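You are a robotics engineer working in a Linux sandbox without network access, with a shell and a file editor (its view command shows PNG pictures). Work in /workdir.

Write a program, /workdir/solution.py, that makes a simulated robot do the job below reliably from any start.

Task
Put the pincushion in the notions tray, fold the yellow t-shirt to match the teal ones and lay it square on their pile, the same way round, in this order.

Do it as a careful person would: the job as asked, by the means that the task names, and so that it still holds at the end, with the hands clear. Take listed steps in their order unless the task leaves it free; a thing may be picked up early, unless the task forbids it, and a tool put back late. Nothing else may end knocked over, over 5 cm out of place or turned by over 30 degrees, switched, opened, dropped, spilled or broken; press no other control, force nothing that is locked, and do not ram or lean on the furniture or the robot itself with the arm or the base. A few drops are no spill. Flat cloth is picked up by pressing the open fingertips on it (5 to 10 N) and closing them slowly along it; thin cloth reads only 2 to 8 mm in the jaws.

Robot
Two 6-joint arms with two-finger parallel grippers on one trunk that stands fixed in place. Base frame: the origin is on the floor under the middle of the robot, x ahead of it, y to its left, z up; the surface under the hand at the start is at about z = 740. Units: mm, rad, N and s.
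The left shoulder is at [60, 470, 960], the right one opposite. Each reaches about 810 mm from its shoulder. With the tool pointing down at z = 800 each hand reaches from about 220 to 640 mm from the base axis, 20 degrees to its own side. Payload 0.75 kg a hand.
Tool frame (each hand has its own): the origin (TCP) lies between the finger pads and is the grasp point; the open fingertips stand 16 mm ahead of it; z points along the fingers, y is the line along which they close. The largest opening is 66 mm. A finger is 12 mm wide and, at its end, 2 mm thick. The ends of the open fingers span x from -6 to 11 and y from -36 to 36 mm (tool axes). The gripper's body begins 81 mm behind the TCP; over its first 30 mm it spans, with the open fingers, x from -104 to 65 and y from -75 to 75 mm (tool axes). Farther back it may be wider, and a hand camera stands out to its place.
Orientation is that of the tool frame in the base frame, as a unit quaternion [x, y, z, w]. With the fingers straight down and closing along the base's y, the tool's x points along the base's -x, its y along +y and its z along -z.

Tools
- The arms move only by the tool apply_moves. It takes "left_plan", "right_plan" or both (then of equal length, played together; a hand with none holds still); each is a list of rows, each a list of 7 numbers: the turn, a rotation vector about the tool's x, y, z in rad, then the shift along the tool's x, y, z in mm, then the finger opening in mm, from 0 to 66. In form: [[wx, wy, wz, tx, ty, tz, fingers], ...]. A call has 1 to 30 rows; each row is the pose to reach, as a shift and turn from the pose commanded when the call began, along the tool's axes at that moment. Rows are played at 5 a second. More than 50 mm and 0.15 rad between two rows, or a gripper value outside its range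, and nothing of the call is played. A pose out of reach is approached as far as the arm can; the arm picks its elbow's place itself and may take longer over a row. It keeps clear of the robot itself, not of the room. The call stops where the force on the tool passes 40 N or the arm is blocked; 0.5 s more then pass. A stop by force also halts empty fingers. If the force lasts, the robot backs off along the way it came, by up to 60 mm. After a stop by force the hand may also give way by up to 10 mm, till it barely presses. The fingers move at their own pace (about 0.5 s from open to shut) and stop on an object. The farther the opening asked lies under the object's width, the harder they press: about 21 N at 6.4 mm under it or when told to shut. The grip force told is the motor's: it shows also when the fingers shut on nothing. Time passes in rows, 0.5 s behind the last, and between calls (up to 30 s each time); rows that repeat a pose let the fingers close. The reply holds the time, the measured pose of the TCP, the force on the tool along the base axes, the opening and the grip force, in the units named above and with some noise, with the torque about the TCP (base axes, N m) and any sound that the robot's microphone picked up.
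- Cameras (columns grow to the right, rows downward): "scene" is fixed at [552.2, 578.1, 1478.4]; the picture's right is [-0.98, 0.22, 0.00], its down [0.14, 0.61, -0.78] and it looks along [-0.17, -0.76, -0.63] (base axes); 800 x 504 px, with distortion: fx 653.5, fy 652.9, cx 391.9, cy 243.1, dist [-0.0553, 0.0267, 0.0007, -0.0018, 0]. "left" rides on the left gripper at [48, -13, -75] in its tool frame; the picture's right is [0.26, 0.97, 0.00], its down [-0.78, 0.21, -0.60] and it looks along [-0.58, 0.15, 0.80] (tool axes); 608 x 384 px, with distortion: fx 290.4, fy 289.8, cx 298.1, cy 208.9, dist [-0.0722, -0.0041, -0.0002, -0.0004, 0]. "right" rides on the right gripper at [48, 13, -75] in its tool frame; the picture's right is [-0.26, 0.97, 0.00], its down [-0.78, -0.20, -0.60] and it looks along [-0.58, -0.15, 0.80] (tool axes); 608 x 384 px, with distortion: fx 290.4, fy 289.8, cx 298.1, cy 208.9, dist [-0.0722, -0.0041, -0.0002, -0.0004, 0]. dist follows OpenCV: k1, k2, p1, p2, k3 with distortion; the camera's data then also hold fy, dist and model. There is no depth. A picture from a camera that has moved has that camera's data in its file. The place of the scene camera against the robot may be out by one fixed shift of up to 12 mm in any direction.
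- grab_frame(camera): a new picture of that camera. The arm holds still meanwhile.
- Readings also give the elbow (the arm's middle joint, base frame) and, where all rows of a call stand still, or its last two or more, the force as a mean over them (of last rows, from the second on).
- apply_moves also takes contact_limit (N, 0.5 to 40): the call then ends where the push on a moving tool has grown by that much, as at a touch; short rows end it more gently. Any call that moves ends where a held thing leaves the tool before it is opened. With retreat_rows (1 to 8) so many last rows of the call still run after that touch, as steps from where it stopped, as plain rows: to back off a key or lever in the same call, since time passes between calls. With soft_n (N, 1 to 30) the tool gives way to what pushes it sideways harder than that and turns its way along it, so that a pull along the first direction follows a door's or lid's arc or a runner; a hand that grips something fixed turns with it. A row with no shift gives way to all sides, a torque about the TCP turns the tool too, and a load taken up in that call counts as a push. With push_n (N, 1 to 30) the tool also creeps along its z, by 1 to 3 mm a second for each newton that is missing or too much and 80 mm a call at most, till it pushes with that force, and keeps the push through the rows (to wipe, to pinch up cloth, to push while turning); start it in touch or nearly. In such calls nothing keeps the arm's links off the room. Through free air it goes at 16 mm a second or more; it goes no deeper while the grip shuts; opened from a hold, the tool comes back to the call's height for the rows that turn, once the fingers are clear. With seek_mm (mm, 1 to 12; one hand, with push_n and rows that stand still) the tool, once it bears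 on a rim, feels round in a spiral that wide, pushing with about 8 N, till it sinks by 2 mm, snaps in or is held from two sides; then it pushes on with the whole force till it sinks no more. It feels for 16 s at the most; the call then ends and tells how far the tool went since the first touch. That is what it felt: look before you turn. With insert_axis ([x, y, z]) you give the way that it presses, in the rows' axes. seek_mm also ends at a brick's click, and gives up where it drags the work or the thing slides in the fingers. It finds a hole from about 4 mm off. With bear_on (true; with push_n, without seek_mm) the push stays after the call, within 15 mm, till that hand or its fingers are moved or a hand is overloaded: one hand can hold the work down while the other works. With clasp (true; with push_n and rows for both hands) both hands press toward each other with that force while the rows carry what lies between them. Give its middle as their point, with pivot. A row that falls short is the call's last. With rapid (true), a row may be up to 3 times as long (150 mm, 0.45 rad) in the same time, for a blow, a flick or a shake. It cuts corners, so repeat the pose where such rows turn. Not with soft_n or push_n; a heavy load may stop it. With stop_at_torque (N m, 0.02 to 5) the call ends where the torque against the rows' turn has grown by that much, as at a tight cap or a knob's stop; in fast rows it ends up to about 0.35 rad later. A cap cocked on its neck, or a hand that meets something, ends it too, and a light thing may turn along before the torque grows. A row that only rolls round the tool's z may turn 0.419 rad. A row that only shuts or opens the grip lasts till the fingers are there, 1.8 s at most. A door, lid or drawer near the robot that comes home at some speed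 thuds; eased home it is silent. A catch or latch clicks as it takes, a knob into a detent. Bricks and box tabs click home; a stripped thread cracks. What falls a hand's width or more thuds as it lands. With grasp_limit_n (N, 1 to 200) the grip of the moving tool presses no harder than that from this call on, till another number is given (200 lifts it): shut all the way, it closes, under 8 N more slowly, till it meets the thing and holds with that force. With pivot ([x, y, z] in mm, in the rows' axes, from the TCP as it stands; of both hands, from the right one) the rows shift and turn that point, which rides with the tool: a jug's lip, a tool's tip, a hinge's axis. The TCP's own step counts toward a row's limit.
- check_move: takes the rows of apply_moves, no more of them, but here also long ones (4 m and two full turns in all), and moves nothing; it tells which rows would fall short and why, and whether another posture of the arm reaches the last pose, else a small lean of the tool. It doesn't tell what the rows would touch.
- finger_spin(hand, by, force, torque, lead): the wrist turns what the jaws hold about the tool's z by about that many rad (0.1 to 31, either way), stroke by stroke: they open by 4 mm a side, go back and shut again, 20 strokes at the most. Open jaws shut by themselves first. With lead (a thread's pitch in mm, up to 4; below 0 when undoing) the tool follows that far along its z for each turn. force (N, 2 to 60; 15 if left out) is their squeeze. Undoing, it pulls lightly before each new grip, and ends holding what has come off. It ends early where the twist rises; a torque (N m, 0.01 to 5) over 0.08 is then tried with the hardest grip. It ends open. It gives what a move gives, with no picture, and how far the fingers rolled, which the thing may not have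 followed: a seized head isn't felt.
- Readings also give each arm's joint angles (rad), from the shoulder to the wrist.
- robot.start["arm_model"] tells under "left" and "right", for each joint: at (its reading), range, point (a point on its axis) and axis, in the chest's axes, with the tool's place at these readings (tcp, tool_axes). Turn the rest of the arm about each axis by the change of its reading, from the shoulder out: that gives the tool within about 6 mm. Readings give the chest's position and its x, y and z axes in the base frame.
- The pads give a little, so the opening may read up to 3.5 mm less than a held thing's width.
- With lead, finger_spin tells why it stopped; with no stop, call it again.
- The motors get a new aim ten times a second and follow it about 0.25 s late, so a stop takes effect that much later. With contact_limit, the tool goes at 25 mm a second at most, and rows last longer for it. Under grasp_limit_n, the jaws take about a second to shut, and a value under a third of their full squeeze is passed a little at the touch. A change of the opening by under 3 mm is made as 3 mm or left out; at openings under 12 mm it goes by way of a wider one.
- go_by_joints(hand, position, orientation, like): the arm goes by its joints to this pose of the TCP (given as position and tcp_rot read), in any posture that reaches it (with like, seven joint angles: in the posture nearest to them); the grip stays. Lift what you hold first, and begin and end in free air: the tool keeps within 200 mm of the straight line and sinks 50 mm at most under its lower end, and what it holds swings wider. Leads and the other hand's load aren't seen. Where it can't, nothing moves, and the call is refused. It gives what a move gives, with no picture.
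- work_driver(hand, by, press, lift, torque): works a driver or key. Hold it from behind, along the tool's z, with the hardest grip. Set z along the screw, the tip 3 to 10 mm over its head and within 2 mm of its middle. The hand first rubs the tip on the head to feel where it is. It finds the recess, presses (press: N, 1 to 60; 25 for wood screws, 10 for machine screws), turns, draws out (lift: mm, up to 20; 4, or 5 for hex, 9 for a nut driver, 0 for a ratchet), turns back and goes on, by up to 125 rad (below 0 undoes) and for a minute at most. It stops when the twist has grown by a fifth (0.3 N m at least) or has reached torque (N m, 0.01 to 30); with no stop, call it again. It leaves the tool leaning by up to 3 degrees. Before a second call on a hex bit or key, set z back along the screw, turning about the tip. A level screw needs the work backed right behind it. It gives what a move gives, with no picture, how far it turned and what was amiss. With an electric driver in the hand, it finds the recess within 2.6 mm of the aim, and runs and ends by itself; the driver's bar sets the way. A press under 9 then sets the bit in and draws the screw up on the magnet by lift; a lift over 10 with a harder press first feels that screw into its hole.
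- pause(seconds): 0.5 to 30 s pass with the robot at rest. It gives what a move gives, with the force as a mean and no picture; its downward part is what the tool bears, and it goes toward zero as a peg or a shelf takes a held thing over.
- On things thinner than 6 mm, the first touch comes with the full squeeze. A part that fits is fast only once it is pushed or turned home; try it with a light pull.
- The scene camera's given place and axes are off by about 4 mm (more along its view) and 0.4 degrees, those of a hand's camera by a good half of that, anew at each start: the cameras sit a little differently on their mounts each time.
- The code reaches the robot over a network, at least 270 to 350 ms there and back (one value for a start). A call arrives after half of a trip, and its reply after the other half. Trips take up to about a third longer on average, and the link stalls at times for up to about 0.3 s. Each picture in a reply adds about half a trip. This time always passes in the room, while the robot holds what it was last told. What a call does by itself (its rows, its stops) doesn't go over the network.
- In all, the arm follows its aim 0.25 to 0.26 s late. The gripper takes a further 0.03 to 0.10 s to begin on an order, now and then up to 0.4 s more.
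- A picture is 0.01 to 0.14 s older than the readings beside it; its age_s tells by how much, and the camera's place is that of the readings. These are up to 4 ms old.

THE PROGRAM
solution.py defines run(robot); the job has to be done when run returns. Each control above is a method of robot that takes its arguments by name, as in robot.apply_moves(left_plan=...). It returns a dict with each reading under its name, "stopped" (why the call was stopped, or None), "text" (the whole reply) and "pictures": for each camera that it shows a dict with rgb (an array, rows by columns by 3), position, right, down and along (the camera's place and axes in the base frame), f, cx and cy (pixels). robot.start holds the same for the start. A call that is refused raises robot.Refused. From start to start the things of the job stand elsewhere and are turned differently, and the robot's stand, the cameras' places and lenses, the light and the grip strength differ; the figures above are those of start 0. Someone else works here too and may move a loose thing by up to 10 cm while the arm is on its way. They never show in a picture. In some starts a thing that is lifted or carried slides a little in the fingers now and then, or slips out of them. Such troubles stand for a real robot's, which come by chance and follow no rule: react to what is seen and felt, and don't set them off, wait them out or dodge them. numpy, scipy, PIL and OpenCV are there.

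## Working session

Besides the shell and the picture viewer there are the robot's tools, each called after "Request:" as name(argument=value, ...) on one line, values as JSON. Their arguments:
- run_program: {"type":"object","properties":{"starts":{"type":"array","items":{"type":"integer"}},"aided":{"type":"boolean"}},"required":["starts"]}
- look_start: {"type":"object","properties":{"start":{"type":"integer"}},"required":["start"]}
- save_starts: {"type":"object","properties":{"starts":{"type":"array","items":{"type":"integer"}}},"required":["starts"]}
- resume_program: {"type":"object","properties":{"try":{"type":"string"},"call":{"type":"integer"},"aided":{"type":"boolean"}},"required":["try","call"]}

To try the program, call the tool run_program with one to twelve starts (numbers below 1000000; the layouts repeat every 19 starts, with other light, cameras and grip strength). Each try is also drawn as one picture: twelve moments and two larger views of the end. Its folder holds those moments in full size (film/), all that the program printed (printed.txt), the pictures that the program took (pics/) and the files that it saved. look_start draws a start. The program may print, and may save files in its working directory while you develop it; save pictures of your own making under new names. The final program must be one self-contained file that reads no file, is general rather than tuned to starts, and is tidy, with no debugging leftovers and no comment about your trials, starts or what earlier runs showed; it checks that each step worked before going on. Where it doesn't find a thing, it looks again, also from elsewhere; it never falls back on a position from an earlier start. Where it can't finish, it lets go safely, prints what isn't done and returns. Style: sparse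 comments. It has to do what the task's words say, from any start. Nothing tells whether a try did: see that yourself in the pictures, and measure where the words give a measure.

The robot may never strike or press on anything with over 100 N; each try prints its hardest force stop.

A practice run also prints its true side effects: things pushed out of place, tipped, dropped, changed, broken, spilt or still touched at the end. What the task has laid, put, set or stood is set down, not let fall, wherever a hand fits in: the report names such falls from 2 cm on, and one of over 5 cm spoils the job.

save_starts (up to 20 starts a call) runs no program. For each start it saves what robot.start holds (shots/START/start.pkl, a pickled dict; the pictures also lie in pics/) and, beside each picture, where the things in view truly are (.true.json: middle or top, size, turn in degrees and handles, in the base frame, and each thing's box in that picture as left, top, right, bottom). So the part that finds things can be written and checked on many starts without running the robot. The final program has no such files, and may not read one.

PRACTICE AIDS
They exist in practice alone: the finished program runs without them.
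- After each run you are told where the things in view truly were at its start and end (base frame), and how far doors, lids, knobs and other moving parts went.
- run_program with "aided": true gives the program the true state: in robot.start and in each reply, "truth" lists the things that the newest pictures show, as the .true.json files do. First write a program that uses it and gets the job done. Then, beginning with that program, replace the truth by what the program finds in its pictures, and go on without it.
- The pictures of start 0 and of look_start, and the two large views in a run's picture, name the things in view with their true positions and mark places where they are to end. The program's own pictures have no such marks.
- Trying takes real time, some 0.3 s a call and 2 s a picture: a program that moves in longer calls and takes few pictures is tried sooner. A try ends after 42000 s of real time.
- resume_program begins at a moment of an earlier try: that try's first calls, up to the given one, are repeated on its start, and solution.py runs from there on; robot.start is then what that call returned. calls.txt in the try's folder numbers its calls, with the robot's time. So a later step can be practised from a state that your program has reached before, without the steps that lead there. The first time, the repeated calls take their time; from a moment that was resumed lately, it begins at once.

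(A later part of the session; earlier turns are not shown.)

```bash
cd /workdir; for s in 8 6 13 9 12 36 14 1 0 11; do echo "== $s"; grep -E "^(sides|cushion|pile)" runs/006_start$s/log.txt | sed "s/array//g; s/'name.*'centre'/T/; s/, 'size.*'yaw'/ yaw/; s/, 'tilt.*//" | cut -c1-260; done; echo; sed -n 13,60p runs/006_start36/log.txt | cut -c1-200 | grep -v "352, 175"
```

```text
== 8
sides [ 264.3  926.4 -635.8  360.5] err {'left': ([ 0.6, -0.4,  0.1, -2.4,  1. ,  0.2, -0.1, -0.3,  0. , -0.8, -1.4, -0.5]), 'right': ([ 0.1,  0.7, -0.4, -1.5,  2.1, -2.7,  0. ,  0. , -0. , -1.2,  0.8,  0.2])}
cushion None [327.0, 175.0, 756.0] tray [ 639.2 -386.4] [648.0, -386.0, 745.0] pile {'centre': ([ 411., -398.]), 'axis': ([ 1., -0.]), 'length': 186.0, 'width': 160.0} {T: [425.0, -396.0, 770.0] yaw: -92.0
cushion [ 652.8 -368.3] [661.0, -364.0, 761.0] tray {'centre': ([ 639.5, -389.7]), 'axis': ([0.6, 0.8]), 'length': 169.39346313476562, 'width': 109.98810577392578} [648.0, -386.0, 745.0]
pile {'centre': ([ 412.4, -401.7]), 'axis': ([ 1., -0.]), 'length': 187.63055419921875, 'width': 165.5592498779297} {T: [425.0, -396.0, 770.0] yaw: -92.0
== 6
sides [ 214.8  877.1 -680.6  310.4] err {'left': ([ 2.2, -0.1, -0.3, -6.5,  1.9,  1.1, -0. ,  0. , -0. , -0.4,  1.5, -0.2]), 'right': ([-1.3,  0.1, -0.2,  4.9,  1.2,  0.9, -0.2, -0.4, -0. , -2. ,  1.3, -0. ])}
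cushion [265.9 202.4] [270.0, 206.0, 756.0] tray [ 598.6 -442.2] [606.0, -446.0, 745.0] pile {'centre': ([ 357.2, -450.8]), 'axis': ([1. , 0.3]), 'length': 181.32308959960938, 'width': 165.25222778320312} {T: [363.0, -457.0, 770.0] yaw: -76.0
cushion [ 621.8 -418.7] [625.0, -424.0, 761.0] tray {'centre': ([ 603.8, -440.4]), 'axis': ([0.6, 0.8]), 'length': 172.8243865966797, 'width': 112.57605743408203} [607.0, -445.0, 745.0]
pile {'centre': ([ 353. , -454.4]), 'axis': ([1. , 0.2]), 'length': 192.7401580810547, 'width': 169.85018920898438} {T: [363.0, -457.0, 770.0] yaw: -76.0
== 13
sides [ 167.9  831.  -635.1  362.7] err {'left': ([ 1.1, -0.1,  0. , -3.6,  0.5,  0.2,  0.1, -0.1, -0. , -0.7,  0.6,  0.6]), 'right': ([ 0.3,  0.3, -0.4, -1.6,  1.3, -0.5, -0.1, -0. , -0. ,  0. ,  1.2, -0.7])}
cushion None [247.0, 214.0, 756.0] tray [ 546.4 -399.8] [551.0, -396.0, 745.0] pile {'centre': ([ 310., -424.]), 'axis': ([ 1., -0.]), 'length': 180.0, 'width': 164.0} {T: [316.0, -424.0, 770.0] yaw: -89.0
== 9
sides [ 222.6  882.8 -684.4  311.5] err {'left': ([-0.5, -0.3,  0.3,  0.7, -2. , -4.3, -0.4, -0.1, -0. ,  0.7,  0.4, -0.5]), 'right': ([ 0.8,  0.5, -0.9, -2.6,  1.5, -1.1,  0.1,  0.1,  0. , -1. , -0.7, -0.5])}
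cushion None [258.0, 177.0, 756.0] tray [ 618.1 -446.2] [617.0, -445.0, 745.0] pile {'centre': ([ 391.2, -417.7]), 'axis': ([0.9, 0.4]), 'length': 181.7199249267578, 'width': 160.81729125976562} {T: [391.0, -417.0, 770.0] yaw: -67.0
cushion [ 620.6 -425.1] [620.0, -423.0, 761.0] tray {'centre': ([ 620. , -446.9]), 'axis': ([0.1, 1. ]), 'length': 166.94790649414062, 'width': 110.63468170166016} [620.0, -444.0, 745.0]
pile {'centre': ([ 386.5, -423.9]), 'axis': ([0.9, 0.4]), 'length': 190.0877227783203, 'width': 165.42205810546875} {T: [391.0, -417.0, 770.0] yaw: -67.0
== 12
sides [ 214.3  874.8 -632.7  363.1] err {'left': ([-0.1,  0.2, -0.3,  0.2,  1.9,  2.8,  0.1, -0.2,  0. ,  0.1, -0. ,  0.5]), 'right': ([ 0.8,  0.3, -0.1, -2.8,  2. , -1.6, -0.1, -0.1, -0. , -0.3,  0.4, -0.8])}
cushion [340.  255.7] [347.0, 258.0, 756.0] tray [ 546.6 -245.7] [554.0, -243.0, 745.0] pile {'centre': ([ 333., -371.]), 'axis': ([ 1., -0.]), 'length': 182.0, 'width': 158.0} {T: [343.0, -369.0, 770.0] yaw: -91.0
cushion [ 529.1 -242.6] [536.0, -241.0, 761.0] tray {'centre': ([ 546.8, -244.8]), 'axis': ([-0.1,  1. ]), 'length': 168.16128540039062, 'width': 110.05111694335938} [554.0, -243.0, 745.0]
pile {'centre': ([ 327.9, -373.5]), 'axis': ([ 1., -0.]), 'length': 187.2108917236328, 'width': 163.02716064453125} {T: [343.0, -369.0, 770.0] yaw: -91.0
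== 36
sides [ 175.9  836.5 -633.3  360.6] err {'left': ([ 1.5,  0.4, -0.8, -3.7,  0.4,  1. , -0.1,  0.1, -0. ,  0.9,  0.7,  0. ]), 'right': ([ 0.7, -0.2,  0. , -1.5, -2.1,  2.6,  0.2, -0.1,  0. ,  1.4, -0.9, -1.2])}
cushion None [318.0, 205.0, 756.0] tray [ 562.7 -353.4] [559.0, -352.0, 745.0] pile {'centre': ([ 316.8, -347.6]), 'axis': ([1. , 0.2]), 'length': 179.04122924804688, 'width': 158.343994140625} {T: [314.0, -347.0, 770.0] yaw: -79.0
== 14
sides [ 222.5  886.1 -632.6  364.4] err {'left': ([ 0.5,  0.4, -0.6, -1. ,  0.7,  1.3, -0.2,  0. , -0. , -1.1,  2.7,  0.9]), 'right': ([ 0.5, -0.2,  0. , -1.3, -0.9, -0.4,  0. , -0.4, -0. ,  0.1,  0.5, -1. ])}
cushion None [427.0, 165.0, 756.0] tray [ 610.9 -320.5] [609.0, -320.0, 745.0] pile {'centre': ([ 370.5, -324.3]), 'axis': ([ 1. , -0.2]), 'length': 182.30117797851562, 'width': 158.90533447265625} {T: [375.0, -326.0, 770.0] yaw: -102.0
cushion [ 592.6 -310.6] [589.0, -311.0, 761.0] tray {'centre': ([ 612.8, -320.4]), 'axis': ([-0.5,  0.9]), 'length': 169.6248779296875, 'width': 112.24490356445312} [609.0, -320.0, 745.0]
pile {'centre': ([ 370.4, -328.2]), 'axis': ([ 1. , -0.2]), 'length': 189.414306640625, 'width': 168.88043212890625} {T: [375.0, -326.0, 770.0] yaw: -102.0
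== 1
sides [ 226.5  889.1 -688.2  306.6] err {'left': ([ 2.3, -0.3, -0.1, -7.2, -1.9, -0. ,  0. , -0.2,  0. , -0.1, -0.4, -0.6]), 'right': ([ 1.2,  0.5, -0.3, -4.3, -1.7,  1.8, -0. , -0.2, -0. , -2.7,  0.5,  1. ])}
cushion None [306.0, 87.0, 756.0] tray [ 609.5 -373.9] [605.0, -369.0, 745.0] pile {'centre': ([ 371. , -387.6]), 'axis': ([0.9, 0.4]), 'length': 183.4669952392578, 'width': 161.92633056640625} {T: [365.0, -385.0, 770.0] yaw: -70.0
cushion [ 605.1 -350.3] [599.0, -346.0, 761.0] tray {'centre': ([ 611.9, -377.8]), 'axis': ([-0.2,  1. ]), 'length': 160.55857849121094, 'width': 112.53652954101562} [605.0, -369.0, 745.0]
pile {'centre': ([ 365.9, -391.9]), 'axis': ([0.9, 0.3]), 'length': 191.81063842773438, 'width': 168.30491638183594} {T: [365.0, -385.0, 770.0] yaw: -70.0
== 0
sides [ 215.2  876.1 -684.   313.3] err {'left': ([-0.1, -0.6,  0.4,  0.1,  0.2, -1.3, -0.1, -0.2,  0. ,  0.9, -1.4, -0.1]), 'right': ([ 0.2,  0.7, -0.7, -0.9,  2.6,  1.1,  0.1,  0. ,  0. , -2.3, -0.5,  0. ])}
cushion None [277.0, 97.0, 756.0] tray [ 610.8 -439.3] [617.0, -439.0, 745.0] pile {'centre': ([ 380.9, -467.3]), 'axis': ([ 1. , -0.1]), 'length': 186.03607177734375, 'width': 163.99822998046875} {T: [393.0, -470.0, 770.0] yaw: -97.0
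cushion [ 588.6 -426.3] [596.0, -423.0, 761.0] tray {'centre': ([ 609.1, -442.2]), 'axis': ([-0.6,  0.8]), 'length': 167.48190307617188, 'width': 109.84107208251953} [617.0, -439.0, 745.0]
pile {'centre': ([ 380.3, -475.6]), 'axis': ([ 1. , -0.1]), 'length': 187.6470184326172, 'width': 165.0966796875} {T: [393.0, -470.0, 770.0] yaw: -97.0
== 11
sides [ 173.9  836.  -632.3  365.1] err {'left': ([-0.8,  1. , -0.3,  4.3,  2. , -2.2, -0.1, -0.3, -0. , -1.7,  0.8,  1.1]), 'right': ([ 1.2, -0.4,  0.2, -2.6, -1.7,  2.1, -0.1, -0.3, -0. , -0.3,  0.6, -0.8])}
cushion [292.8 283.3] [291.0, 281.0, 756.0] tray [ 555.7 -310.4] [559.0, -308.0, 745.0] pile {'centre': ([ 271.5, -231.1]), 'axis': ([ 0.6, -0.8]), 'length': 123.45500183105469, 'width': 209.01327514648438} {T: [299.0, -260.0, 770.0] yaw: -86.0

  c26 t=39.3 w=31 | r [270, -300, 1130, 20, 0, 0, 66] err [ 0.2  4.  -8.5] F [ 0  0 -3] op 66.0 
sides [ 175.9  836.5 -633.3  360.6] err {'left': array([ 1.5,  0.4, -0.8, -3.7,  0.4,  1. , -0.1,  0.1, -0. ,  0.9,  0.7,  0. ]), 'right': array([ 0.7, -0.2,  0. , -1.5, -2.1,  2.6,  0.2, -0.1,  0. , 
cushion None [318.0, 205.0, 756.0] tray [ 562.7 -353.4] [559.0, -352.0, 745.0] pile {'centre': array([ 316.8, -347.6]), 'axis': array([1. , 0.2]), 'length': 179.04122924804688, 'width': 158.3439941406
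  c33 t=49.5 w=44 | r [270, -300, 1130, 20, 0, 0, 66] err [ 1.3  1.9 -4.9] F [4 3 4] op 66.0 
  c34 t=52.7 w=45 | l [322, 202, 820, -46, 0, 0, 66] err [-0.4 -0.1 -1.2] F [0 0 3] op 66.0 
  c36 t=54.4 w=47 | l [324, 201, 786, -46, 0, 0, 66] err [-2.2  0.8 -1. ] F [ 1 -1  3] op 66.0 
  c37 t=56.6 w=49 | l [326, 201, 746, -46, 0, 0, 30] err [-2.8  1.7 -3. ] F [0 0 6] op 51.2 
  c38 t=59.6 w=52 | l [216, -10, 778, -72, 0, 0, 30] err [-0.6  2.6 41.4] F [ 0 -1  2] op 51.2 
  c39 t=60.6 w=53 | l [217, -13, 735, -72, 0, 0, 30] err [-1.3  5.3 83.7] F [ 0 -1  2] op 51.2 
  c40 t=62.3 w=54 | l [217, -13, 775, -72, 0, 0, 64] err [-1.9 11.4 66.7] F [ 0  1 -3] op 64.1 
  c44 t=68.2 w=58 | l [270, 300, 1130, -20, 0, 0, 66] err [  8.7 -10.9  21.5] F [ 4 -4  4] op 64.1 
  c45 t=70.9 w=60 | r [495, -369, 970, 13, -12, -3, 66] err [  1.2 -12.   -0.6] F [-3  0  0] op 66.0 
  c47 t=75.1 w=63 | r [218, -3, 820, 71, 0, 0, 66] err [ -2.8 -28.1  13.8] F [-2 -8 17] op 66.0 
  c49 t=76.6 w=64 | r [223, 5, 786, 71, 0, 0, 66] err [ -7.3 -36.   48.6] F [-2 -7 18] op 66.0 
  c50 t=77.6 w=65 | r [228, 13, 738, 71, 0, 0, 30] err [-11.9 -44.   96.6] F [-2 -8 19] op 66.0 
  c51 t=81.6 w=67 | r [557, -338, 873, 15, 0, 0, 30] err [ -7.9 -28.  103.2] F [-9 -2 -2] op 29.9 
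  c52 t=83.2 w=68 | r [565, -330, 830, 15, 0, 0, 30] err [ -3.4 -29.3 107.9] F [1 0 4] op 29.9 
  c53 t=85.1 w=69 | r [565, -330, 870, 15, 0, 0, 64] err [ -6.  -28.6  98.5] F [-7 -2 -4] op 63.9 
  c57 t=90.5 w=74 | l [270, 300, 1130, -20, 0, 0, 66] err [10.9 44.2 18. ] F [ 3 -2  4] op 64.1 
  c58 t=92.7 w=75 | r [500, -378, 970, 12, -12, -2, 66] err [ 51.5 -21.8  86.3] F [-6 -1 -3] op 63.9 
  c60 t=97.0 w=79 | r [218, -3, 820, 71, 0, 0, 66] err [ 57.2 -39.5  45.3] F [0 1 2] op 63.9 
  c65 t=103.3 w=84 | l [270, 300, 1130, -20, 0, 0, 66] err [ 9.9 42.9 18.5] F [ 3 -2  3] op 64.1 
  c66 t=105.7 w=85 | r [491, -359, 970, 14, -12, -3, 66] err [66.5  5.1 61.3] F [-12  -5  -4] op 63.9 
  c68 t=109.9 w=89 | r [218, -3, 820, 71, 0, 0, 66] err [ 57.6 -41.2   2. ] F [1 0 3] op 63.9 
  c73 t=116.6 w=94 | l [270, 300, 1130, -20, 0, 0, 66] err [10.2 40.4 17.9] F [ 4 -2  3] op 64.1 
  c74 t=119.3 w=96 | r [499, -367, 970, 13, -12, -3, 66] err [67.5  4.  64.7] F [-11  -2  -3] op 63.9 
  c76 t=123.5 w=99 | r [218, -3, 820, 71, 0, 0, 66] err [ 55.9 -40.6   2.7] F [0 0 2] op 63.9 
  c81 t=130.0 w=104 | l [270, 300, 1130, -20, 0, 0, 66] err [11.  42.  19.5] F [ 4 -2  3] op 64.1 
  c82 t=132.4 w=105 | r [496, -363, 970, 14, -12, -3, 66] err [65.9  6.3 64.8] F [-12  -4  -5] op 63.9 
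  c84 t=136.6 w=108 | r [219, -3, 820, 71, 0, 0, 66] err [ 58.4 -41.3   3.2] F [0 1 2] op 63.9 
  c89 t=142.9 w=113 | l [270, 300, 1130, -20, 0, 0, 66] err [ 9.4 41.  17.2] F [ 3 -3  3] op 64.1 
  c90 t=145.8 w=115 | r [499, -366, 970, 13, -12, -3, 66] err [68.7  4.9 61.9] F [-5 -1 -2] op 63.9 
  c92 t=150.0 w=118 | r [219, -3, 820, 71, 0, 0, 66] err [ 55.6 -41.1   0.7] F [-1 -1  1] op 63.9 
Traceback (most recent call last):
  File "solution.py", line 821, in run
    try: experiment(job, layout(robot))
         ~~~~~~~~~~^^^^^^^^^^^^^^^^^^^^
  File "solution.py", line 846, in experiment
    job.put_cushion_away()
    ~~~~~~~~~~~~~~~~~~~~^^
```

```bash
cd /workdir; cat > dev/sheet.py <<'E'
import sys,glob,cv2,numpy as np
# sheet.py out run starts(comma) pattern [scale] [cols]
out,run,starts,pat=sys.argv[1:5]; sc=float(sys.argv[5]) if len(sys.argv)>5 else 0.7; cols=int(sys.argv[6]) if len(sys.argv)>6 else 0
rows=[]
for s in starts.split(','):
    fs=sorted(sum([glob.glob(f'runs/{run}_start{s}/{p}.png') for p in pat.split(',')],[]),key=lambda f:f.split('/')[-1][1:]); ims=[]
    for f in fs:
        im=cv2.imread(f); im=cv2.resize(im,None,fx=sc,fy=sc,interpolation=cv2.INTER_AREA if sc<1 else cv2.INTER_CUBIC); cv2.putText(im,s+' '+f.split('/')[-1][1:-4],(3,12),0,0.42,(0,130,0),1); ims.append(im)
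    if ims: rows.append(ims)
if cols: flat=sum(rows,[]); rows=[flat[i:i+cols] for i in range(0,len(flat),cols)]
H=max(i.shape[0] for r in rows for i in r); W=max(i.shape[1] for r in rows for i in r); n=max(map(len,rows))
S=np.zeros((H*len(rows),W*n,3),np.uint8)
for j,r in enumerate(rows):
    for i,im in enumerate(r): S[j*H:j*H+im.shape[0],i*W:i*W+im.shape[1]]=im
cv2.imwrite(out,S); print(S.shape)
E
python3 dev/sheet.py tmp/m1.png 006 8,6,9,12,14,1,0 'm*' 0.55
```

```text
(1155, 2184, 3)
```

View /workdir/tmp/m1.png

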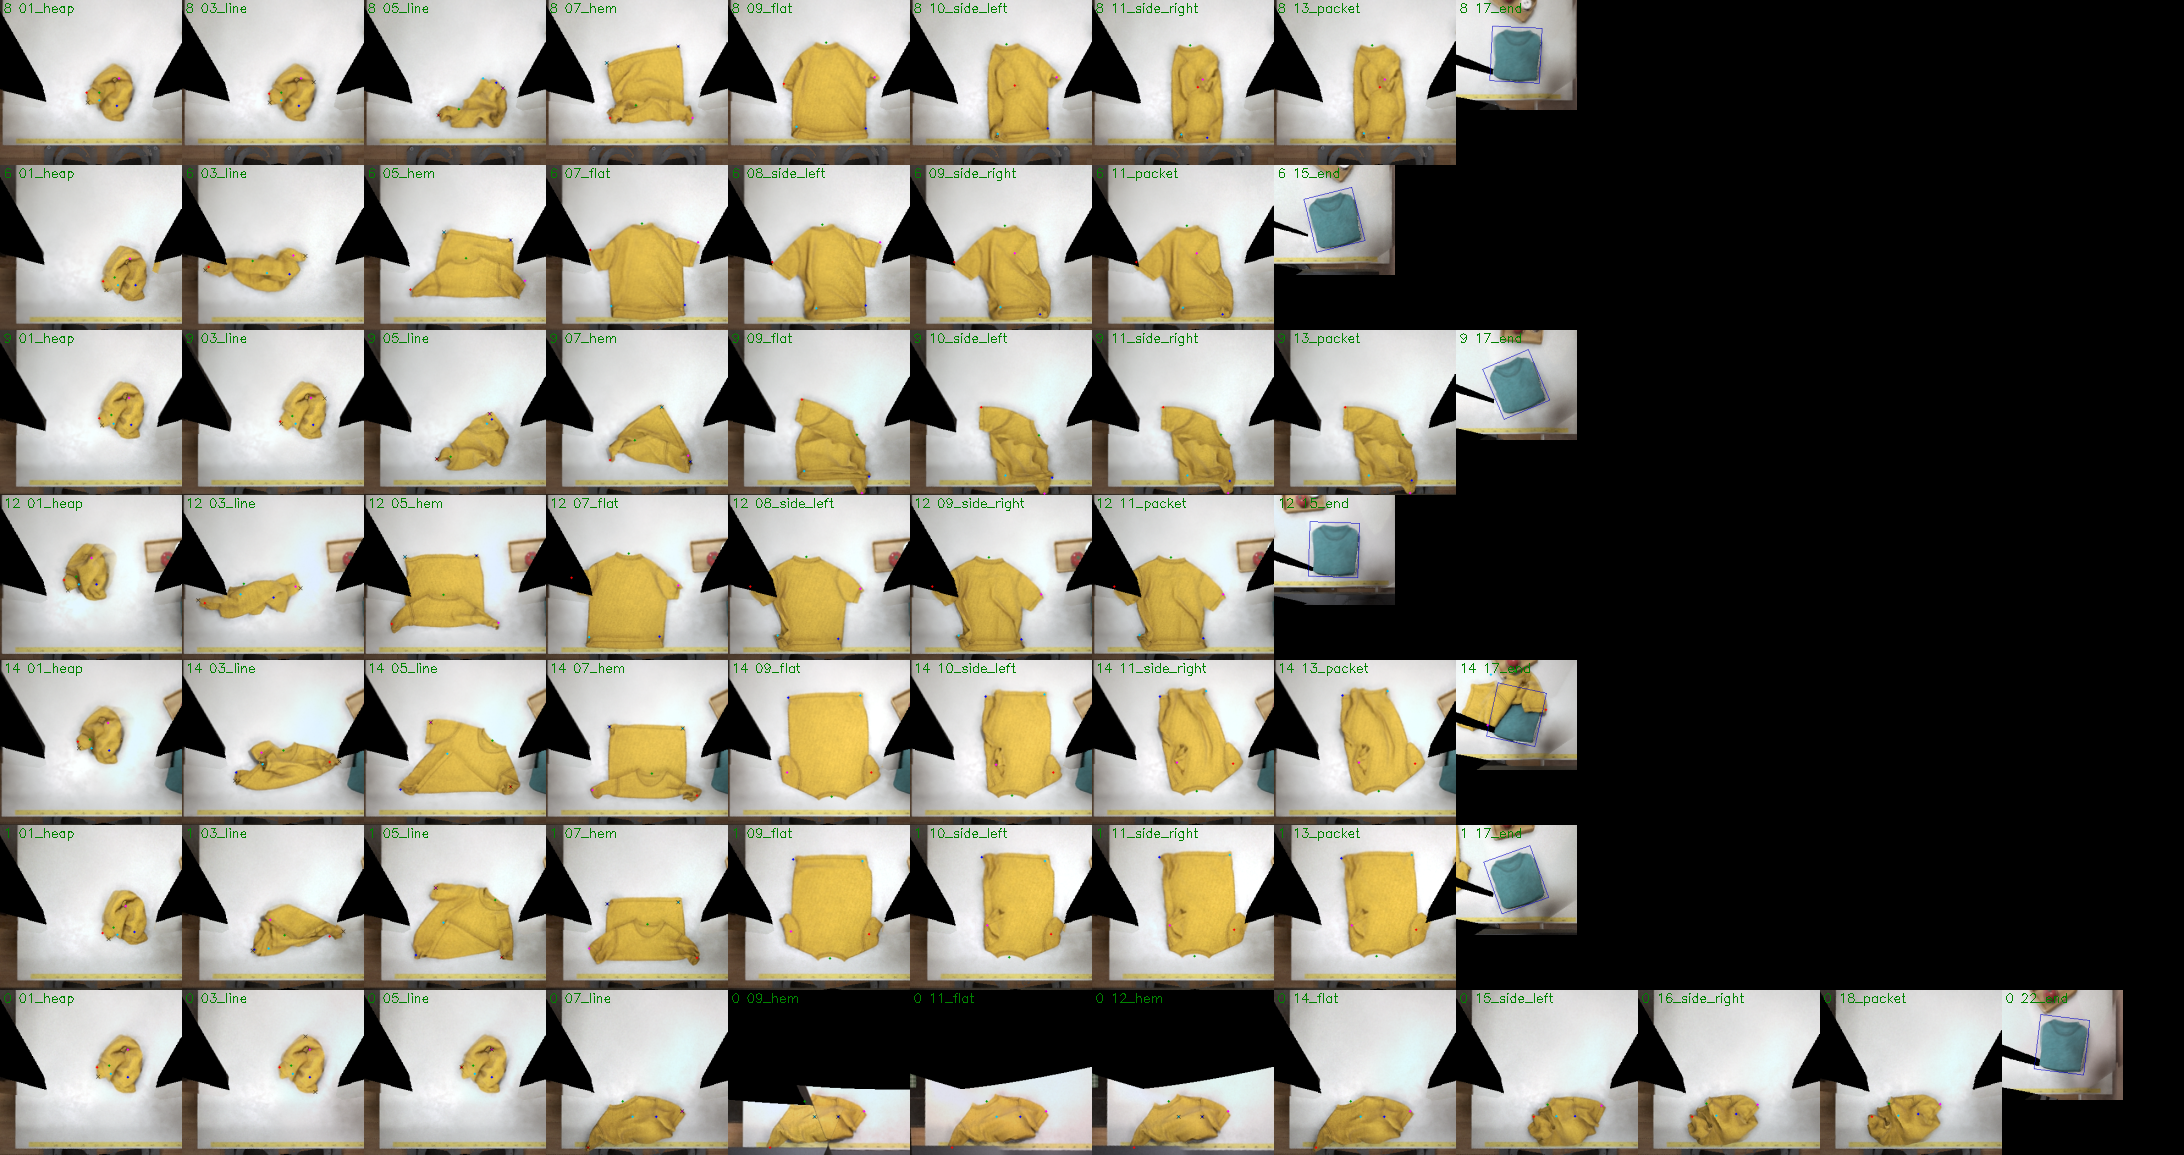

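```bash
cd /workdir; f(){ grep -v "352, 175\|270, -300\|270, 300" runs/006_start$1/log.txt | sed -n "/^SHOT 1 /,\$p" | sed "s/{'own_corners': //; s/, 'corners.*//; s/\.0\b//g; s/ w=[0-9]*//; s/  */ /g" | cut -c1-240; }; f 8; echo; f 1 | sed -n '/SHOT 7/,$p'
```

```text
SHOT 1 heap c54 v24 [[385, -55, 741], [403, 7, 741], [431, 54, 741], [483, -65, 741]], 'neck': [433, 9, 773], 'lies_open': 0.22, 'top_z': 839
tip A@35
free -310 360.5117825661417 0
 c55 t=90.6 | l [403, 43, 761, -51, 0, 0, 36] err [-0.5 3.7 -5.4] F [1 0 2] op 35.7 
 c56 t=92.3 | l [399, 45, 743, -51, -1, 1, 27] err [0. 0. 0.] F [-2 2 1] op 26.9 stopped in row 4 (left hand): the force on the tool passed its limit at 40 N (the readings are from after the stop); the commanded pose is now the measured one
pinch True
 c57 t=96.1 | l [414, -130, 1270, -51, 42, -71, 27] err [ 0.6 6.6 -0.5] F [-5 11 -6] op 26.2 
SCENE 2 hang1 c58 [[385, -55, 741], [403, 7, 741], [429, 53, 741], [483, -65, 741]], 'neck': [433, 9, 772], 'top_z': 839}
 c59 t=100.4 | l [394, 290, 775, -51, 0, 0, 27] err [ 2.1 -7.4 5.5] F [ 1 -1 2] op 26.2 
 c60 t=102.2 | l [394, 290, 835, -51, 0, 0, 40] err [-5.3 -2.1 -7.2] F [ 0 0 -3] op 40.5 
SHOT 3 line c63 v26 [[385, -55, 741], [403, 7, 741], [429, 53, 741], [483, -65, 741]], 'neck': [433, 9, 772], 'lies_open': 0.22, 'top_z': 839
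ends A@33 B@47 176.28386199536246
 c64 t=109.5 | l [403, 43, 761, -51, 0, 0, 36] err [ 4.3 -0.8 7.5] F [ 2 -1 2] op 36 | r [468, -100, 761, 42, 0, 0, 36] err [-2.8 -0.7 -4.2] F [0 1 3] op 36 
 c65 t=112.9 | l [398, 43, 733, -51, 0, 0, 0] err [13.4 -3.2 15.4] F [-2 5 9] op 3.1 | r [471, -100, 733, 42, 0, 0, 0] err [0.5 1.3 8.5] F [-6 -6 17] op 8.2 
pinch True
 c66 t=117 | l [650, 91, 1140, -20, 50, -32, 0] err [-4.3 1. -2. ] F [-11 6 -6] op 2.7 | r [650, -91, 1140, 20, 50, 32, 0] err [ -3.3 4.2 -17.8] F [-11 -7 -5] op 5.4 
gap 182.03563056076902 179.6136846338533
SCENE 4 hang2 c67 [[689, -74, 956], [696, -17, 941], [663, 95, 1131], [688, -110, 1013]], 'neck': [659, 30, 1163], 'top_z': 1177}
 c68 t=120.7 | l [339, 81, 754, -20, 0, 0, 0] err [1.2 3.9 2.8] F [-4 6 2] op 2.7 | r [339, -81, 754, 20, 0, 0, 0] err [-2.4 -6.4 -4.2] F [-4 -6 5] op 5.1 
 c69 t=122.5 | l [339, 81, 814, -20, 0, 0, 40] err [-1.1 5.9 -9.6] F [ 0 0 -3] op 39.4 | r [339, -81, 814, 20, 0, 0, 40] err [ -4.7 -7.4 -20. ] F [-1 0 -4] op 40.1 
hem 50.59644256269407 [5.1 7.1]
SHOT 5 line c72 v28 [[467, -111, 742], [483, -63, 742], [350, 98, 742], [447, -136, 758]], 'neck': [373, 24, 766], 'lies_open': 0.24, 'top_z': 813
ends A@0 B@0 253.3081127796739
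 c73 t=129.8 | l [352, 88, 761, -53, 0, 0, 36] err [ 4.4 -1.1 7.3] F [1 0 2] op 35.7 | r [442, -128, 761, 42, 0, 0, 36] err [-1.8 -2.2 -3.7] F [-1 0 2] op 36 
 c74 t=137.9 | l [347, 89, 733, -53, 0, 0, 0] err [ 4.8 -6.5 10.7] F [-1 0 9] op 5.1 | r [443, -125, 733, 42, 0, 0, 0] err [ 0.4 8.3 10.4] F [-4 -3 17] op 7.1 
pinch True
 c75 t=142.2 | l [650, 129, 1140, -20, 48, -27, 0] err [-4.3 1.6 -3. ] F [-11 6 -5] op 4.8 | r [650, -129, 1140, 20, 48, 27, 0] err [ -3.8 1.9 -17.3] F [-11 -6 -5] op 2.4 
gap 258.7344422881304 258.7743917795618
SCENE 6 hang2 c76 [[647, -92, 835], [657, 164, 893], [645, 135, 1126], [649, -143, 1113]], 'neck': [661, 55, 1099], 'top_z': 1168}
 c77 t=146 | l [339, 119, 754, -20, 0, 0, 0] err [2.6 2.2 3.5] F [-3 5 2] op 4.8 | r [339, -119, 754, 20, 0, 0, 0] err [-3.8 -6.8 -3.9] F [-4 -5 3] op 2.4 
 c78 t=147.9 | l [339, 119, 814, -20, 0, 0, 40] err [-0.8 4.7 -8.8] F [ 1 0 -3] op 39.8 | r [339, -119, 814, 20, 0, 0, 40] err [ -4.4 -7.8 -16.4] F [ 1 -1 -3] op 39.4 
hem 265.11318337645906 [3.6 5.8]
SHOT 7 hem c84 v32 [[600, -111, 742], [539, 147, 751], [340, 135, 741], [340, -164, 754]], 'neck': [386, 42, 768], 'lies_open': 0.58, 'top_z': 789
 c85 t=157.5 | l [533, 137, 761, -15, 0, 0, 36] err [3.3 0.1 6.2] F [1 0 3] op 36 | r [590, -104, 761, 15, 15, 4, 36] err [ -5.8 -5.3 -11.2] F [-12 -8 2] op 35.4 
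 c86 t=164.9 | l [529, 137, 733, -15, 0, 0, 0] err [ 5. -7.8 11.8] F [ 6 -6 10] op 3.1 | r [596, -99, 733, 15, 17, 5, 0] err [0.8 7.4 6.7] F [-5 -3 9] op 2.4 
pinch True
 c87 t=168.6 | l [690, 138, 1180, -20, 62, -33, 0] err [-8.7 -7.5 -5.2] F [-12 5 -6] op 3.1 | r [690, -138, 1180, 20, 62, 33, 0] err [ -5.5 11.9 -17.5] F [-10 -4 -4] op 2.4 
gap 275 255.86036898235466
SCENE 8 hang2 c88 [[697, -121, 1173], [679, 137, 1177], [677, 175, 873], [727, -141, 870]], 'neck': [743, 21, 810], 'top_z': 1193}
 c89 t=172.7 | l [294, 128, 754, -20, 0, 0, 0] err [ 0.5 -0.7 3.9] F [-3 3 2] op 3.1 | r [294, -128, 754, 20, 0, 0, 0] err [-3.1 -2. -2.5] F [-3 -2 2] op 2.4 
 c90 t=174.5 | l [294, 128, 814, -20, 0, 0, 40] err [-2.3 3.9 -7.1] F [ 0 0 -3] op 40.1 | r [294, -128, 814, 20, 0, 0, 40] err [ -5.6 -6.4 -14.5] F [ 0 0 -3] op 40.5 
SHOT 9 flat c93 v34 [[302, -132, 753], [309, 121, 758], [465, 166, 741], [488, -165, 741]], 'neck': [614, 12, 742], 'lies_open': 0.77, 'top_z': 775
area 90000
edge 142.06816222560798 sleeve [164.4 169.6]
 c95 t=184 | l [331, 130, 761, -2, 0, 0, 36] err [ 4.6 -1.1 6.8] F [ 1 -1 1] op 36 
 c96 t=191.8 | l [327, 131, 733, -2, 0, 0, 0] err [ 7.5 -9.3 11.1] F [ 1 -2 9] op 8.2 
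fold pinch True
 c97 t=194 | l [328, 30, 756, -2, 0, 0, 0] err [1.9 3.7 3.5] F [-4 8 2] op 2.4 
 c98 t=195.8 | l [328, 30, 816, -2, 0, 0, 30] err [ -0.2 6.9 -12.1] F [ 1 0 -3] op 30.3 
 c99 t=198.1 | l [475, 159, 761, -2, 0, 0, 36] err [-2.5 0.3 4.8] F [-4 4 2] op 36.4 
 c100 t=200.9 | l [477, 159, 733, -2, 0, 0, 0] err [ 2.5 -9.3 11.7] F [ 2 -3 9] op 2.4 
fold pinch True
 c101 t=203.5 | l [470, -8, 756, -2, 7, -8, 0] err [1. 2.8 1.4] F [-9 12 2] op 2.4 
 c102 t=205.4 | l [470, -8, 816, -2, 8, -9, 30] err [ -0.1 3.3 -13.7] F [ 6 -8 -2] op 30.3 
SHOT 10 side_left c105 v36 [[302, -131, 752], [282, 50, 775], [458, -12, 755], [488, -165, 741]], 'neck': [609, 18, 742], 'lies_open': 0.63, 'top_z': 798
edge 126.21652090822502 sleeve [ 183.7 -161.5]
 c107 t=214.6 | r [324, -126, 761, -2, 0, 0, 36] err [-0.9 -2. -3.2] F [0 0 2] op 36 
 c108 t=222.5 | r [325, -124, 733, -2, 0, 0, 0] err [1.3 5.9 5.3] F [-2 -2 14] op 2.4 
fold pinch True
 c109 t=224.5 | r [326, -58, 756, -2, 0, 0, 0] err [-3.2 -6.2 -6.5] F [-3 -6 3] op 2.4 
 c110 t=226.3 | r [326, -58, 816, -2, 0, 0, 30] err [ -5.6 -7.8 -18.8] F [ 0 0 -3] op 30.3 
 c111 t=228.5 | r [485, -172, 761, -2, 0, 0, 36] err [-4.8 -3. -7. ] F [-4 -3 2] op 34.3 
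 c112 t=231.8 | r [489, -169, 733, -2, 0, 0, 0] err [-0.4 5.9 4.5] F [-4 -2 11] op 2.7 
fold pinch True
 c113 t=234.3 | r [489, -21, 756, -2, 6, 7, 0] err [ -6.3 -6. -11.5] F [-9 -9 2] op 2.4 
 c114 t=236.2 | r [489, -21, 816, -2, 7, 7, 30] err [ -4.7 -4.8 -24.9] F [ 7 7 -3] op 29.6 
SHOT 11 side_right c117 v38 [[268, -50, 750], [280, 43, 775], [452, -16, 758], [481, -34, 747]], 'neck': [604, 12, 742], 'lies_open': 0.52, 'top_z': 797
strip 297.0641834717735 {'left': np.float64(82.86552177205206), 'right': np.float64(-99.23080051995841)} -99.23080051995841 89.17931111033172
 c118 t=243.4 | l [328, 67, 764, -2, 0, -18, 36] err [ 5. -1. 6.8] F [0 0 2] op 36.4 | r [323, -95, 764, -2, 0, 18, 36] err [-1.1 -0.9 -1.7] F [1 1 2] op 35.4 
 c119 t=245.1 | l [331, 67, 747, -1, 0, -19, 27] err [0. 0. 0.] F [-1 2 4] op 27.2 | r [322, -101, 742, -2, -1, 18, 28] err [0. 0. 0.] F [ 0 -3 6] op 27.9 stopped in row 4 (right hand): the force on the tool passed its limit at 51 N (the re
pinch True
 c120 t=248.7 | l [569, 60, 768, -1, 6, -23, 27] err [-4.3 -3.1 1. ] F [-11 8 3] op 26.9 | r [565, -102, 768, -2, 0, 18, 28] err [-3.9 2.2 -0.5] F [-12 -8 2] op 27.5 
SCENE 12 half c121 [[267, -49, 750], [284, 42, 775], [452, -16, 758], [481, -34, 747]], 'neck': [604, 12, 742], 'top_z': 794}
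 c122 t=251.1 | l [569, 60, 828, -1, 7, -24, 30] err [ -4.2 -3.9 -13.7] F [ 8 -6 -4] op 29.9 | r [565, -102, 828, -2, 1, 19, 30] err [ -5.5 1.4 -18.5] F [11 6 -3] op 30.6 
SHOT 13 packet c125 v40 [[267, -49, 750], [284, 42, 775], [452, -16, 758], [481, -34, 747]], 'neck': [604, 12, 742], 'lies_open': 0.52, 'top_z': 794
packet {'centre': array([435., -16.]), 'axis': array([1., 0.]), 'length': 333.99993896484375, 'width': 187.99996948242188}
 c127 t=261.3 | r [274, -16, 765, 90, 15, 0, 56] err [ 0.9 -1.5 1.5] F [-1 -5 3] op 56.8 
 c128 t=262.5 | r [273, -14, 737, 90, 15, 0, 0] err [ 1.8 -2.9 13.4] F [-2 -7 3] op 56.8 
pinch True
yaw 90 -92.79270935058594
 c129 t=265.3 | r [354, -16, 1005, 90, 2, 3, 0] err [-1.5 0.5 11.1] F [0 0 1] op 0 
SCENE 14 packet_up c130 [[267, -49, 750], [284, 42, 775], [452, -16, 758], [481, -34, 747]], 'neck': [604, 12, 742], 'top_z': 794}
 c132 t=276.7 | r [468, -404, 1005, -93, 0, 0, 0] err [-3. 1.4 10.3] F [-8 -2 -3] op 0 
SCENE 15 packet_over c133 [[267, -49, 750], [284, 42, 775], [452, -16, 758], [481, -34, 747]], 'neck': [604, 12, 742], 'top_z': 794}
 c134 t=280.2 | r [254, -394, 802, -93, 0, 0, 0] err [ 3.6 2.6 13.1] F [ 4 1 -1] op 0 
SCENE 16 packet_down c135 [[267, -49, 750], [284, 42, 775], [452, -16, 758], [481, -34, 747]], 'neck': [604, 12, 742], 'top_z': 794}
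 c136 t=282.5 | r [254, -394, 862, -93, 0, 0, 40] err [-2.6 0.2 7. ] F [ 0 1 -4] op 40.1 
 c137 t=286.1 | r [322, -402, 1040, 0, -12, 0, 66] err [-2.5 -0.2 9.6] F [-5 0 -2] op 63.9 
 c139 t=289 | r [355, -471, 1040, 50, -8, -9, 66] err [-3.5 1.5 9.2] F [-5 0 -2] op 63.9 
SHOT 17 end c140 v42 [[267, -49, 750], [284, 42, 775], [452, -16, 758], [481, -34, 747]], 'neck': [604, 12, 742], 'lies_open': 0.52, 'top_z': 794

SHOT 7 hem c84 v32 [[482, 146, 742], [488, -112, 745], [286, -180, 763], [321, 212, 758]], 'neck': [409, -1, 746], 'lies_open': 0.63, 'top_z': 770
 c85 t=175.5 | l [476, 135, 761, -15, 0, 0, 36] err [-1.9 3.9 -4.7] F [-1 0 2] op 36.1 | r [479, -104, 761, 15, 0, 0, 36] err [-0.7 -4.4 -4.8] F [1 0 2] op 36.3 
 c86 t=184 | l [478, 132, 733, -15, 0, 0, 0] err [ 2.2 -7. 9.9] F [ 2 -3 17] op 2.2 | r [480, -99, 733, 15, 0, 0, 0] err [0.6 4.1 6.6] F [-6 -4 13] op 3.3 
pinch True
 c87 t=188.1 | l [212, 138, 1180, -20, 0, -1, 0] err [ 1. -7.9 -11.9] F [ 3 -12 4] op 2.2 | r [212, -138, 1180, 20, 0, 1, 0] err [ 2. 9.1 -10.9] F [ 3 13 6] op 3.3 
gap 275 257.96007158842616
SCENE 8 hang2 c88 [[229, 126, 1176], [218, -121, 1168], [178, -168, 908], [199, 155, 898]], 'neck': [164, -7, 847], 'top_z': 1190}
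 c89 t=192.6 | l [637, 128, 754, -20, 19, -11, 0] err [-8.2 -8.1 -4.8] F [-4 2 6] op 2.2 | r [637, -128, 754, 20, 19, 11, 0] err [-8.8 4.4 -9.5] F [-13 -5 4] op 3.3 
 c90 t=194.5 | l [637, 128, 814, -20, 20, -12, 40] err [-10.5 3.4 -32.4] F [ 4 -2 -4] op 40.3 | r [637, -128, 814, 20, 20, 12, 40] err [ -8.6 -6. -32.8] F [ 4 2 -3] op 40.5 
SHOT 9 flat c93 v34 [[645, 133, 742], [638, -120, 742], [372, -145, 741], [382, 139, 741]], 'neck': [283, -2, 742], 'lies_open': 0.92, 'top_z': 768
area 108304
edge 118.41713407858545 sleeve [231. 157.3]
 c95 t=204.9 | l [623, 119, 761, -2, 24, -1, 36] err [ -4.9 6.7 -12.5] F [-10 7 4] op 36.3 
 c96 t=208.2 | l [627, 113, 733, -2, 27, -2, 0] err [ 5.2 -6.4 14.2] F [ 6 -6 12] op 2.4 
fold pinch True
 c97 t=210.3 | l [621, 67, 756, -2, 23, -16, 0] err [-1.4 6.5 -7.5] F [-2 3 3] op 2.2 
 c98 t=212.4 | l [621, 67, 816, -2, 24, -17, 30] err [ -7.4 4.1 -30.2] F [12 -8 -4] op 30.4 
 c99 t=214.6 | l [415, 170, 761, -2, 0, 0, 36] err [-2.2 2.7 -2.4] F [ 1 -2 2] op 36.3 
 c100 t=222.1 | l [417, 167, 733, -2, 0, 0, 0] err [ 2.3 -9.2 10.7] F [-1 -2 19] op 1.8 
fold pinch True
 c101 t=224.6 | l [411, 28, 756, -2, 0, 0, 0] err [-1.8 7.3 -9.7] F [-6 9 3] op 1.8 
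 c102 t=226.4 | l [411, 28, 816, -2, 0, 0, 30] err [ -4.4 9.5 -25.8] F [ 0 0 -3] op 29.7 
SHOT 10 side_left c105 v36 [[652, 108, 747], [638, -122, 742], [372, -145, 741], [404, 88, 767]], 'neck': [288, 7, 742], 'lies_open': 0.8, 'top_z': 769
edge 161.91827338675753 sleeve [ 249. -197.5]
 c107 t=237 | r [615, -149, 761, -2, 17, 0, 36] err [ -3.7 -7.1 -13.1] F [-11 -8 2] op 35.4 
 c108 t=244.7 | r [619, -142, 733, -2, 19, 1, 0] err [5.8 3.4 9.7] F [-2 -2 11] op 0 
fold pinch False
 c109 t=247 | r [619, -9, 756, -2, 30, 25, 0] err [ -2.1 -8.6 -11.4] F [-10 -9 6] op 0 
 c110 t=249 | r [619, -9, 816, -2, 30, 25, 30] err [ -6.9 -4.6 -34.2] F [10 8 -4] op 29.9 
 c111 t=251.7 | r [387, -184, 761, -2, 0, 0, 36] err [-1. -3.1 -3.4] F [1 0 2] op 36.1 
 c112 t=259.4 | r [388, -181, 733, -2, 0, 0, 0] err [3.3 7.5 7.5] F [-2 0 15] op 1.1 
fold pinch True
 c113 t=261.8 | r [383, -134, 796, -1, -2, -2, 0] err [0. 0. 0.] F [2 2 0] op 0 stopped in row 5 (right hand): the held thing left the tool; the commanded pose is now the measured one
 c114 t=263.7 | r [383, -134, 856, -1, -2, -2, 30] err [ -3.6 -2.7 -10.7] F [ 1 -1 -4] op 29.9 
SHOT 11 side_right c117 v38 [[651, 124, 746], [660, -131, 742], [387, -148, 741], [403, 86, 766]], 'neck': [293, -3, 742], 'lies_open': 0.81, 'top_z': 769
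strip 352.2920604245101 {'left': np.float64(107.36207615085924), 'right': np.float64(-151.92209877734106)} -208.8805387652256 111.7477495960973
 c118 t=271.6 | l [624, 104, 764, -2, 15, -18, 36] err [ -6.9 3.2 -13.9] F [-12 7 3] op 36.1 | r [618, -135, 764, -2, 9, 18, 36] err [-3.7 3.7 0.5] F [-10 -4 2] op 36.3 
 c119 t=273.1 | l [624, 103, 751, -1, 16, -20, 36] err [0. 0. 0.] F [0 0 1] op 35.6 | r [618, -132, 745, -1, 10, 18, 36] err [0. 0. 0.] F [12 5 -3] op 36.1 stopped in row 3 (left hand): the force on the tool passed its limit at 54 N (the re
pinch True
 c120 t=276.8 | l [327, 113, 768, -1, 0, -18, 36] err [4.7 0.3 9.9] F [ 1 -1 3] op 36.1 | r [320, -127, 768, -1, 0, 18, 36] err [ 5.6 3. 14.4] F [1 0 2] op 36.3 
SCENE 12 half c121 [[649, 125, 743], [660, -131, 742], [387, -148, 741], [403, 86, 766]], 'neck': [293, -3, 742], 'top_z': 769}
 c122 t=279.3 | l [327, 113, 828, -1, 0, -18, 30] err [-1.3 4.5 -4.9] F [-1 0 -3] op 29.9 | r [320, -127, 828, -1, 0, 18, 30] err [-0.7 -4.3 0.6] F [ 0 -2 -4] op 30.4 
SHOT 13 packet c125 v40 [[649, 125, 743], [660, -131, 742], [387, -148, 741], [403, 86, 766]], 'neck': [293, -3, 742], 'lies_open': 0.81, 'top_z': 769
packet {'centre': array([481.4, -43.2]), 'axis': array([-1. , -0.1]), 'length': 387.9371032714844, 'width': 296.3869934082031}
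pinch False
yaw 95.07960796356201 16.667229652404785
 c127 t=290.3 | r [584, -34, 1005, 2, 29, 24, 66] err [-1.3 -1.2 -6.3] F [-1 -1 -4] op 66 
SCENE 14 packet_up c128 [[649, 125, 743], [660, -131, 742], [387, -148, 741], [403, 86, 766]], 'neck': [293, -3, 742], 'top_z': 769}
 c129 t=293.9 | r [398, -380, 1005, 17, 0, 0, 66] err [-0.2 3.1 6.6] F [6 2 2] op 66 
SCENE 15 packet_over c130 [[649, 125, 743], [660, -131, 742], [387, -148, 741], [403, 86, 766]], 'neck': [293, -3, 742], 'top_z': 769}
 c131 t=297.6 | r [196, -453, 802, 17, -7, -1, 66] err [ 9.8 6.9 12.9] F [2 1 2] op 66 
SCENE 16 packet_down c132 [[649, 125, 743], [660, -131, 742], [387, -148, 741], [403, 86, 766]], 'neck': [293, -3, 742], 'top_z': 769}
 c133 t=300.1 | r [196, -453, 862, 17, -7, -1, 40] err [1.5 5.3 7.2] F [-1 2 -3] op 40 
 c134 t=302.1 | r [276, -392, 1040, 0, -12, 0, 66] err [-0.3 -0.3 10. ] F [-3 -2 -3] op 66 
 c136 t=305.2 | r [308, -461, 1040, 50, -8, -9, 66] err [-2.2 3.5 11.3] F [-4 0 -3] op 66 
SHOT 17 end c137 v42 [[649, 125, 743], [660, -131, 742], [387, -148, 741], [403, 86, 766]], 'neck': [293, -3, 742], 'lies_open': 0.81, 'top_z': 769
```

```bash
cd /workdir; python3 dev/sheet.py tmp/m2.png 006 8,6,12,14,1 'm*hem,m*flat,m*side_right' 1.3 5
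```

```text
(1170, 2145, 3)
```

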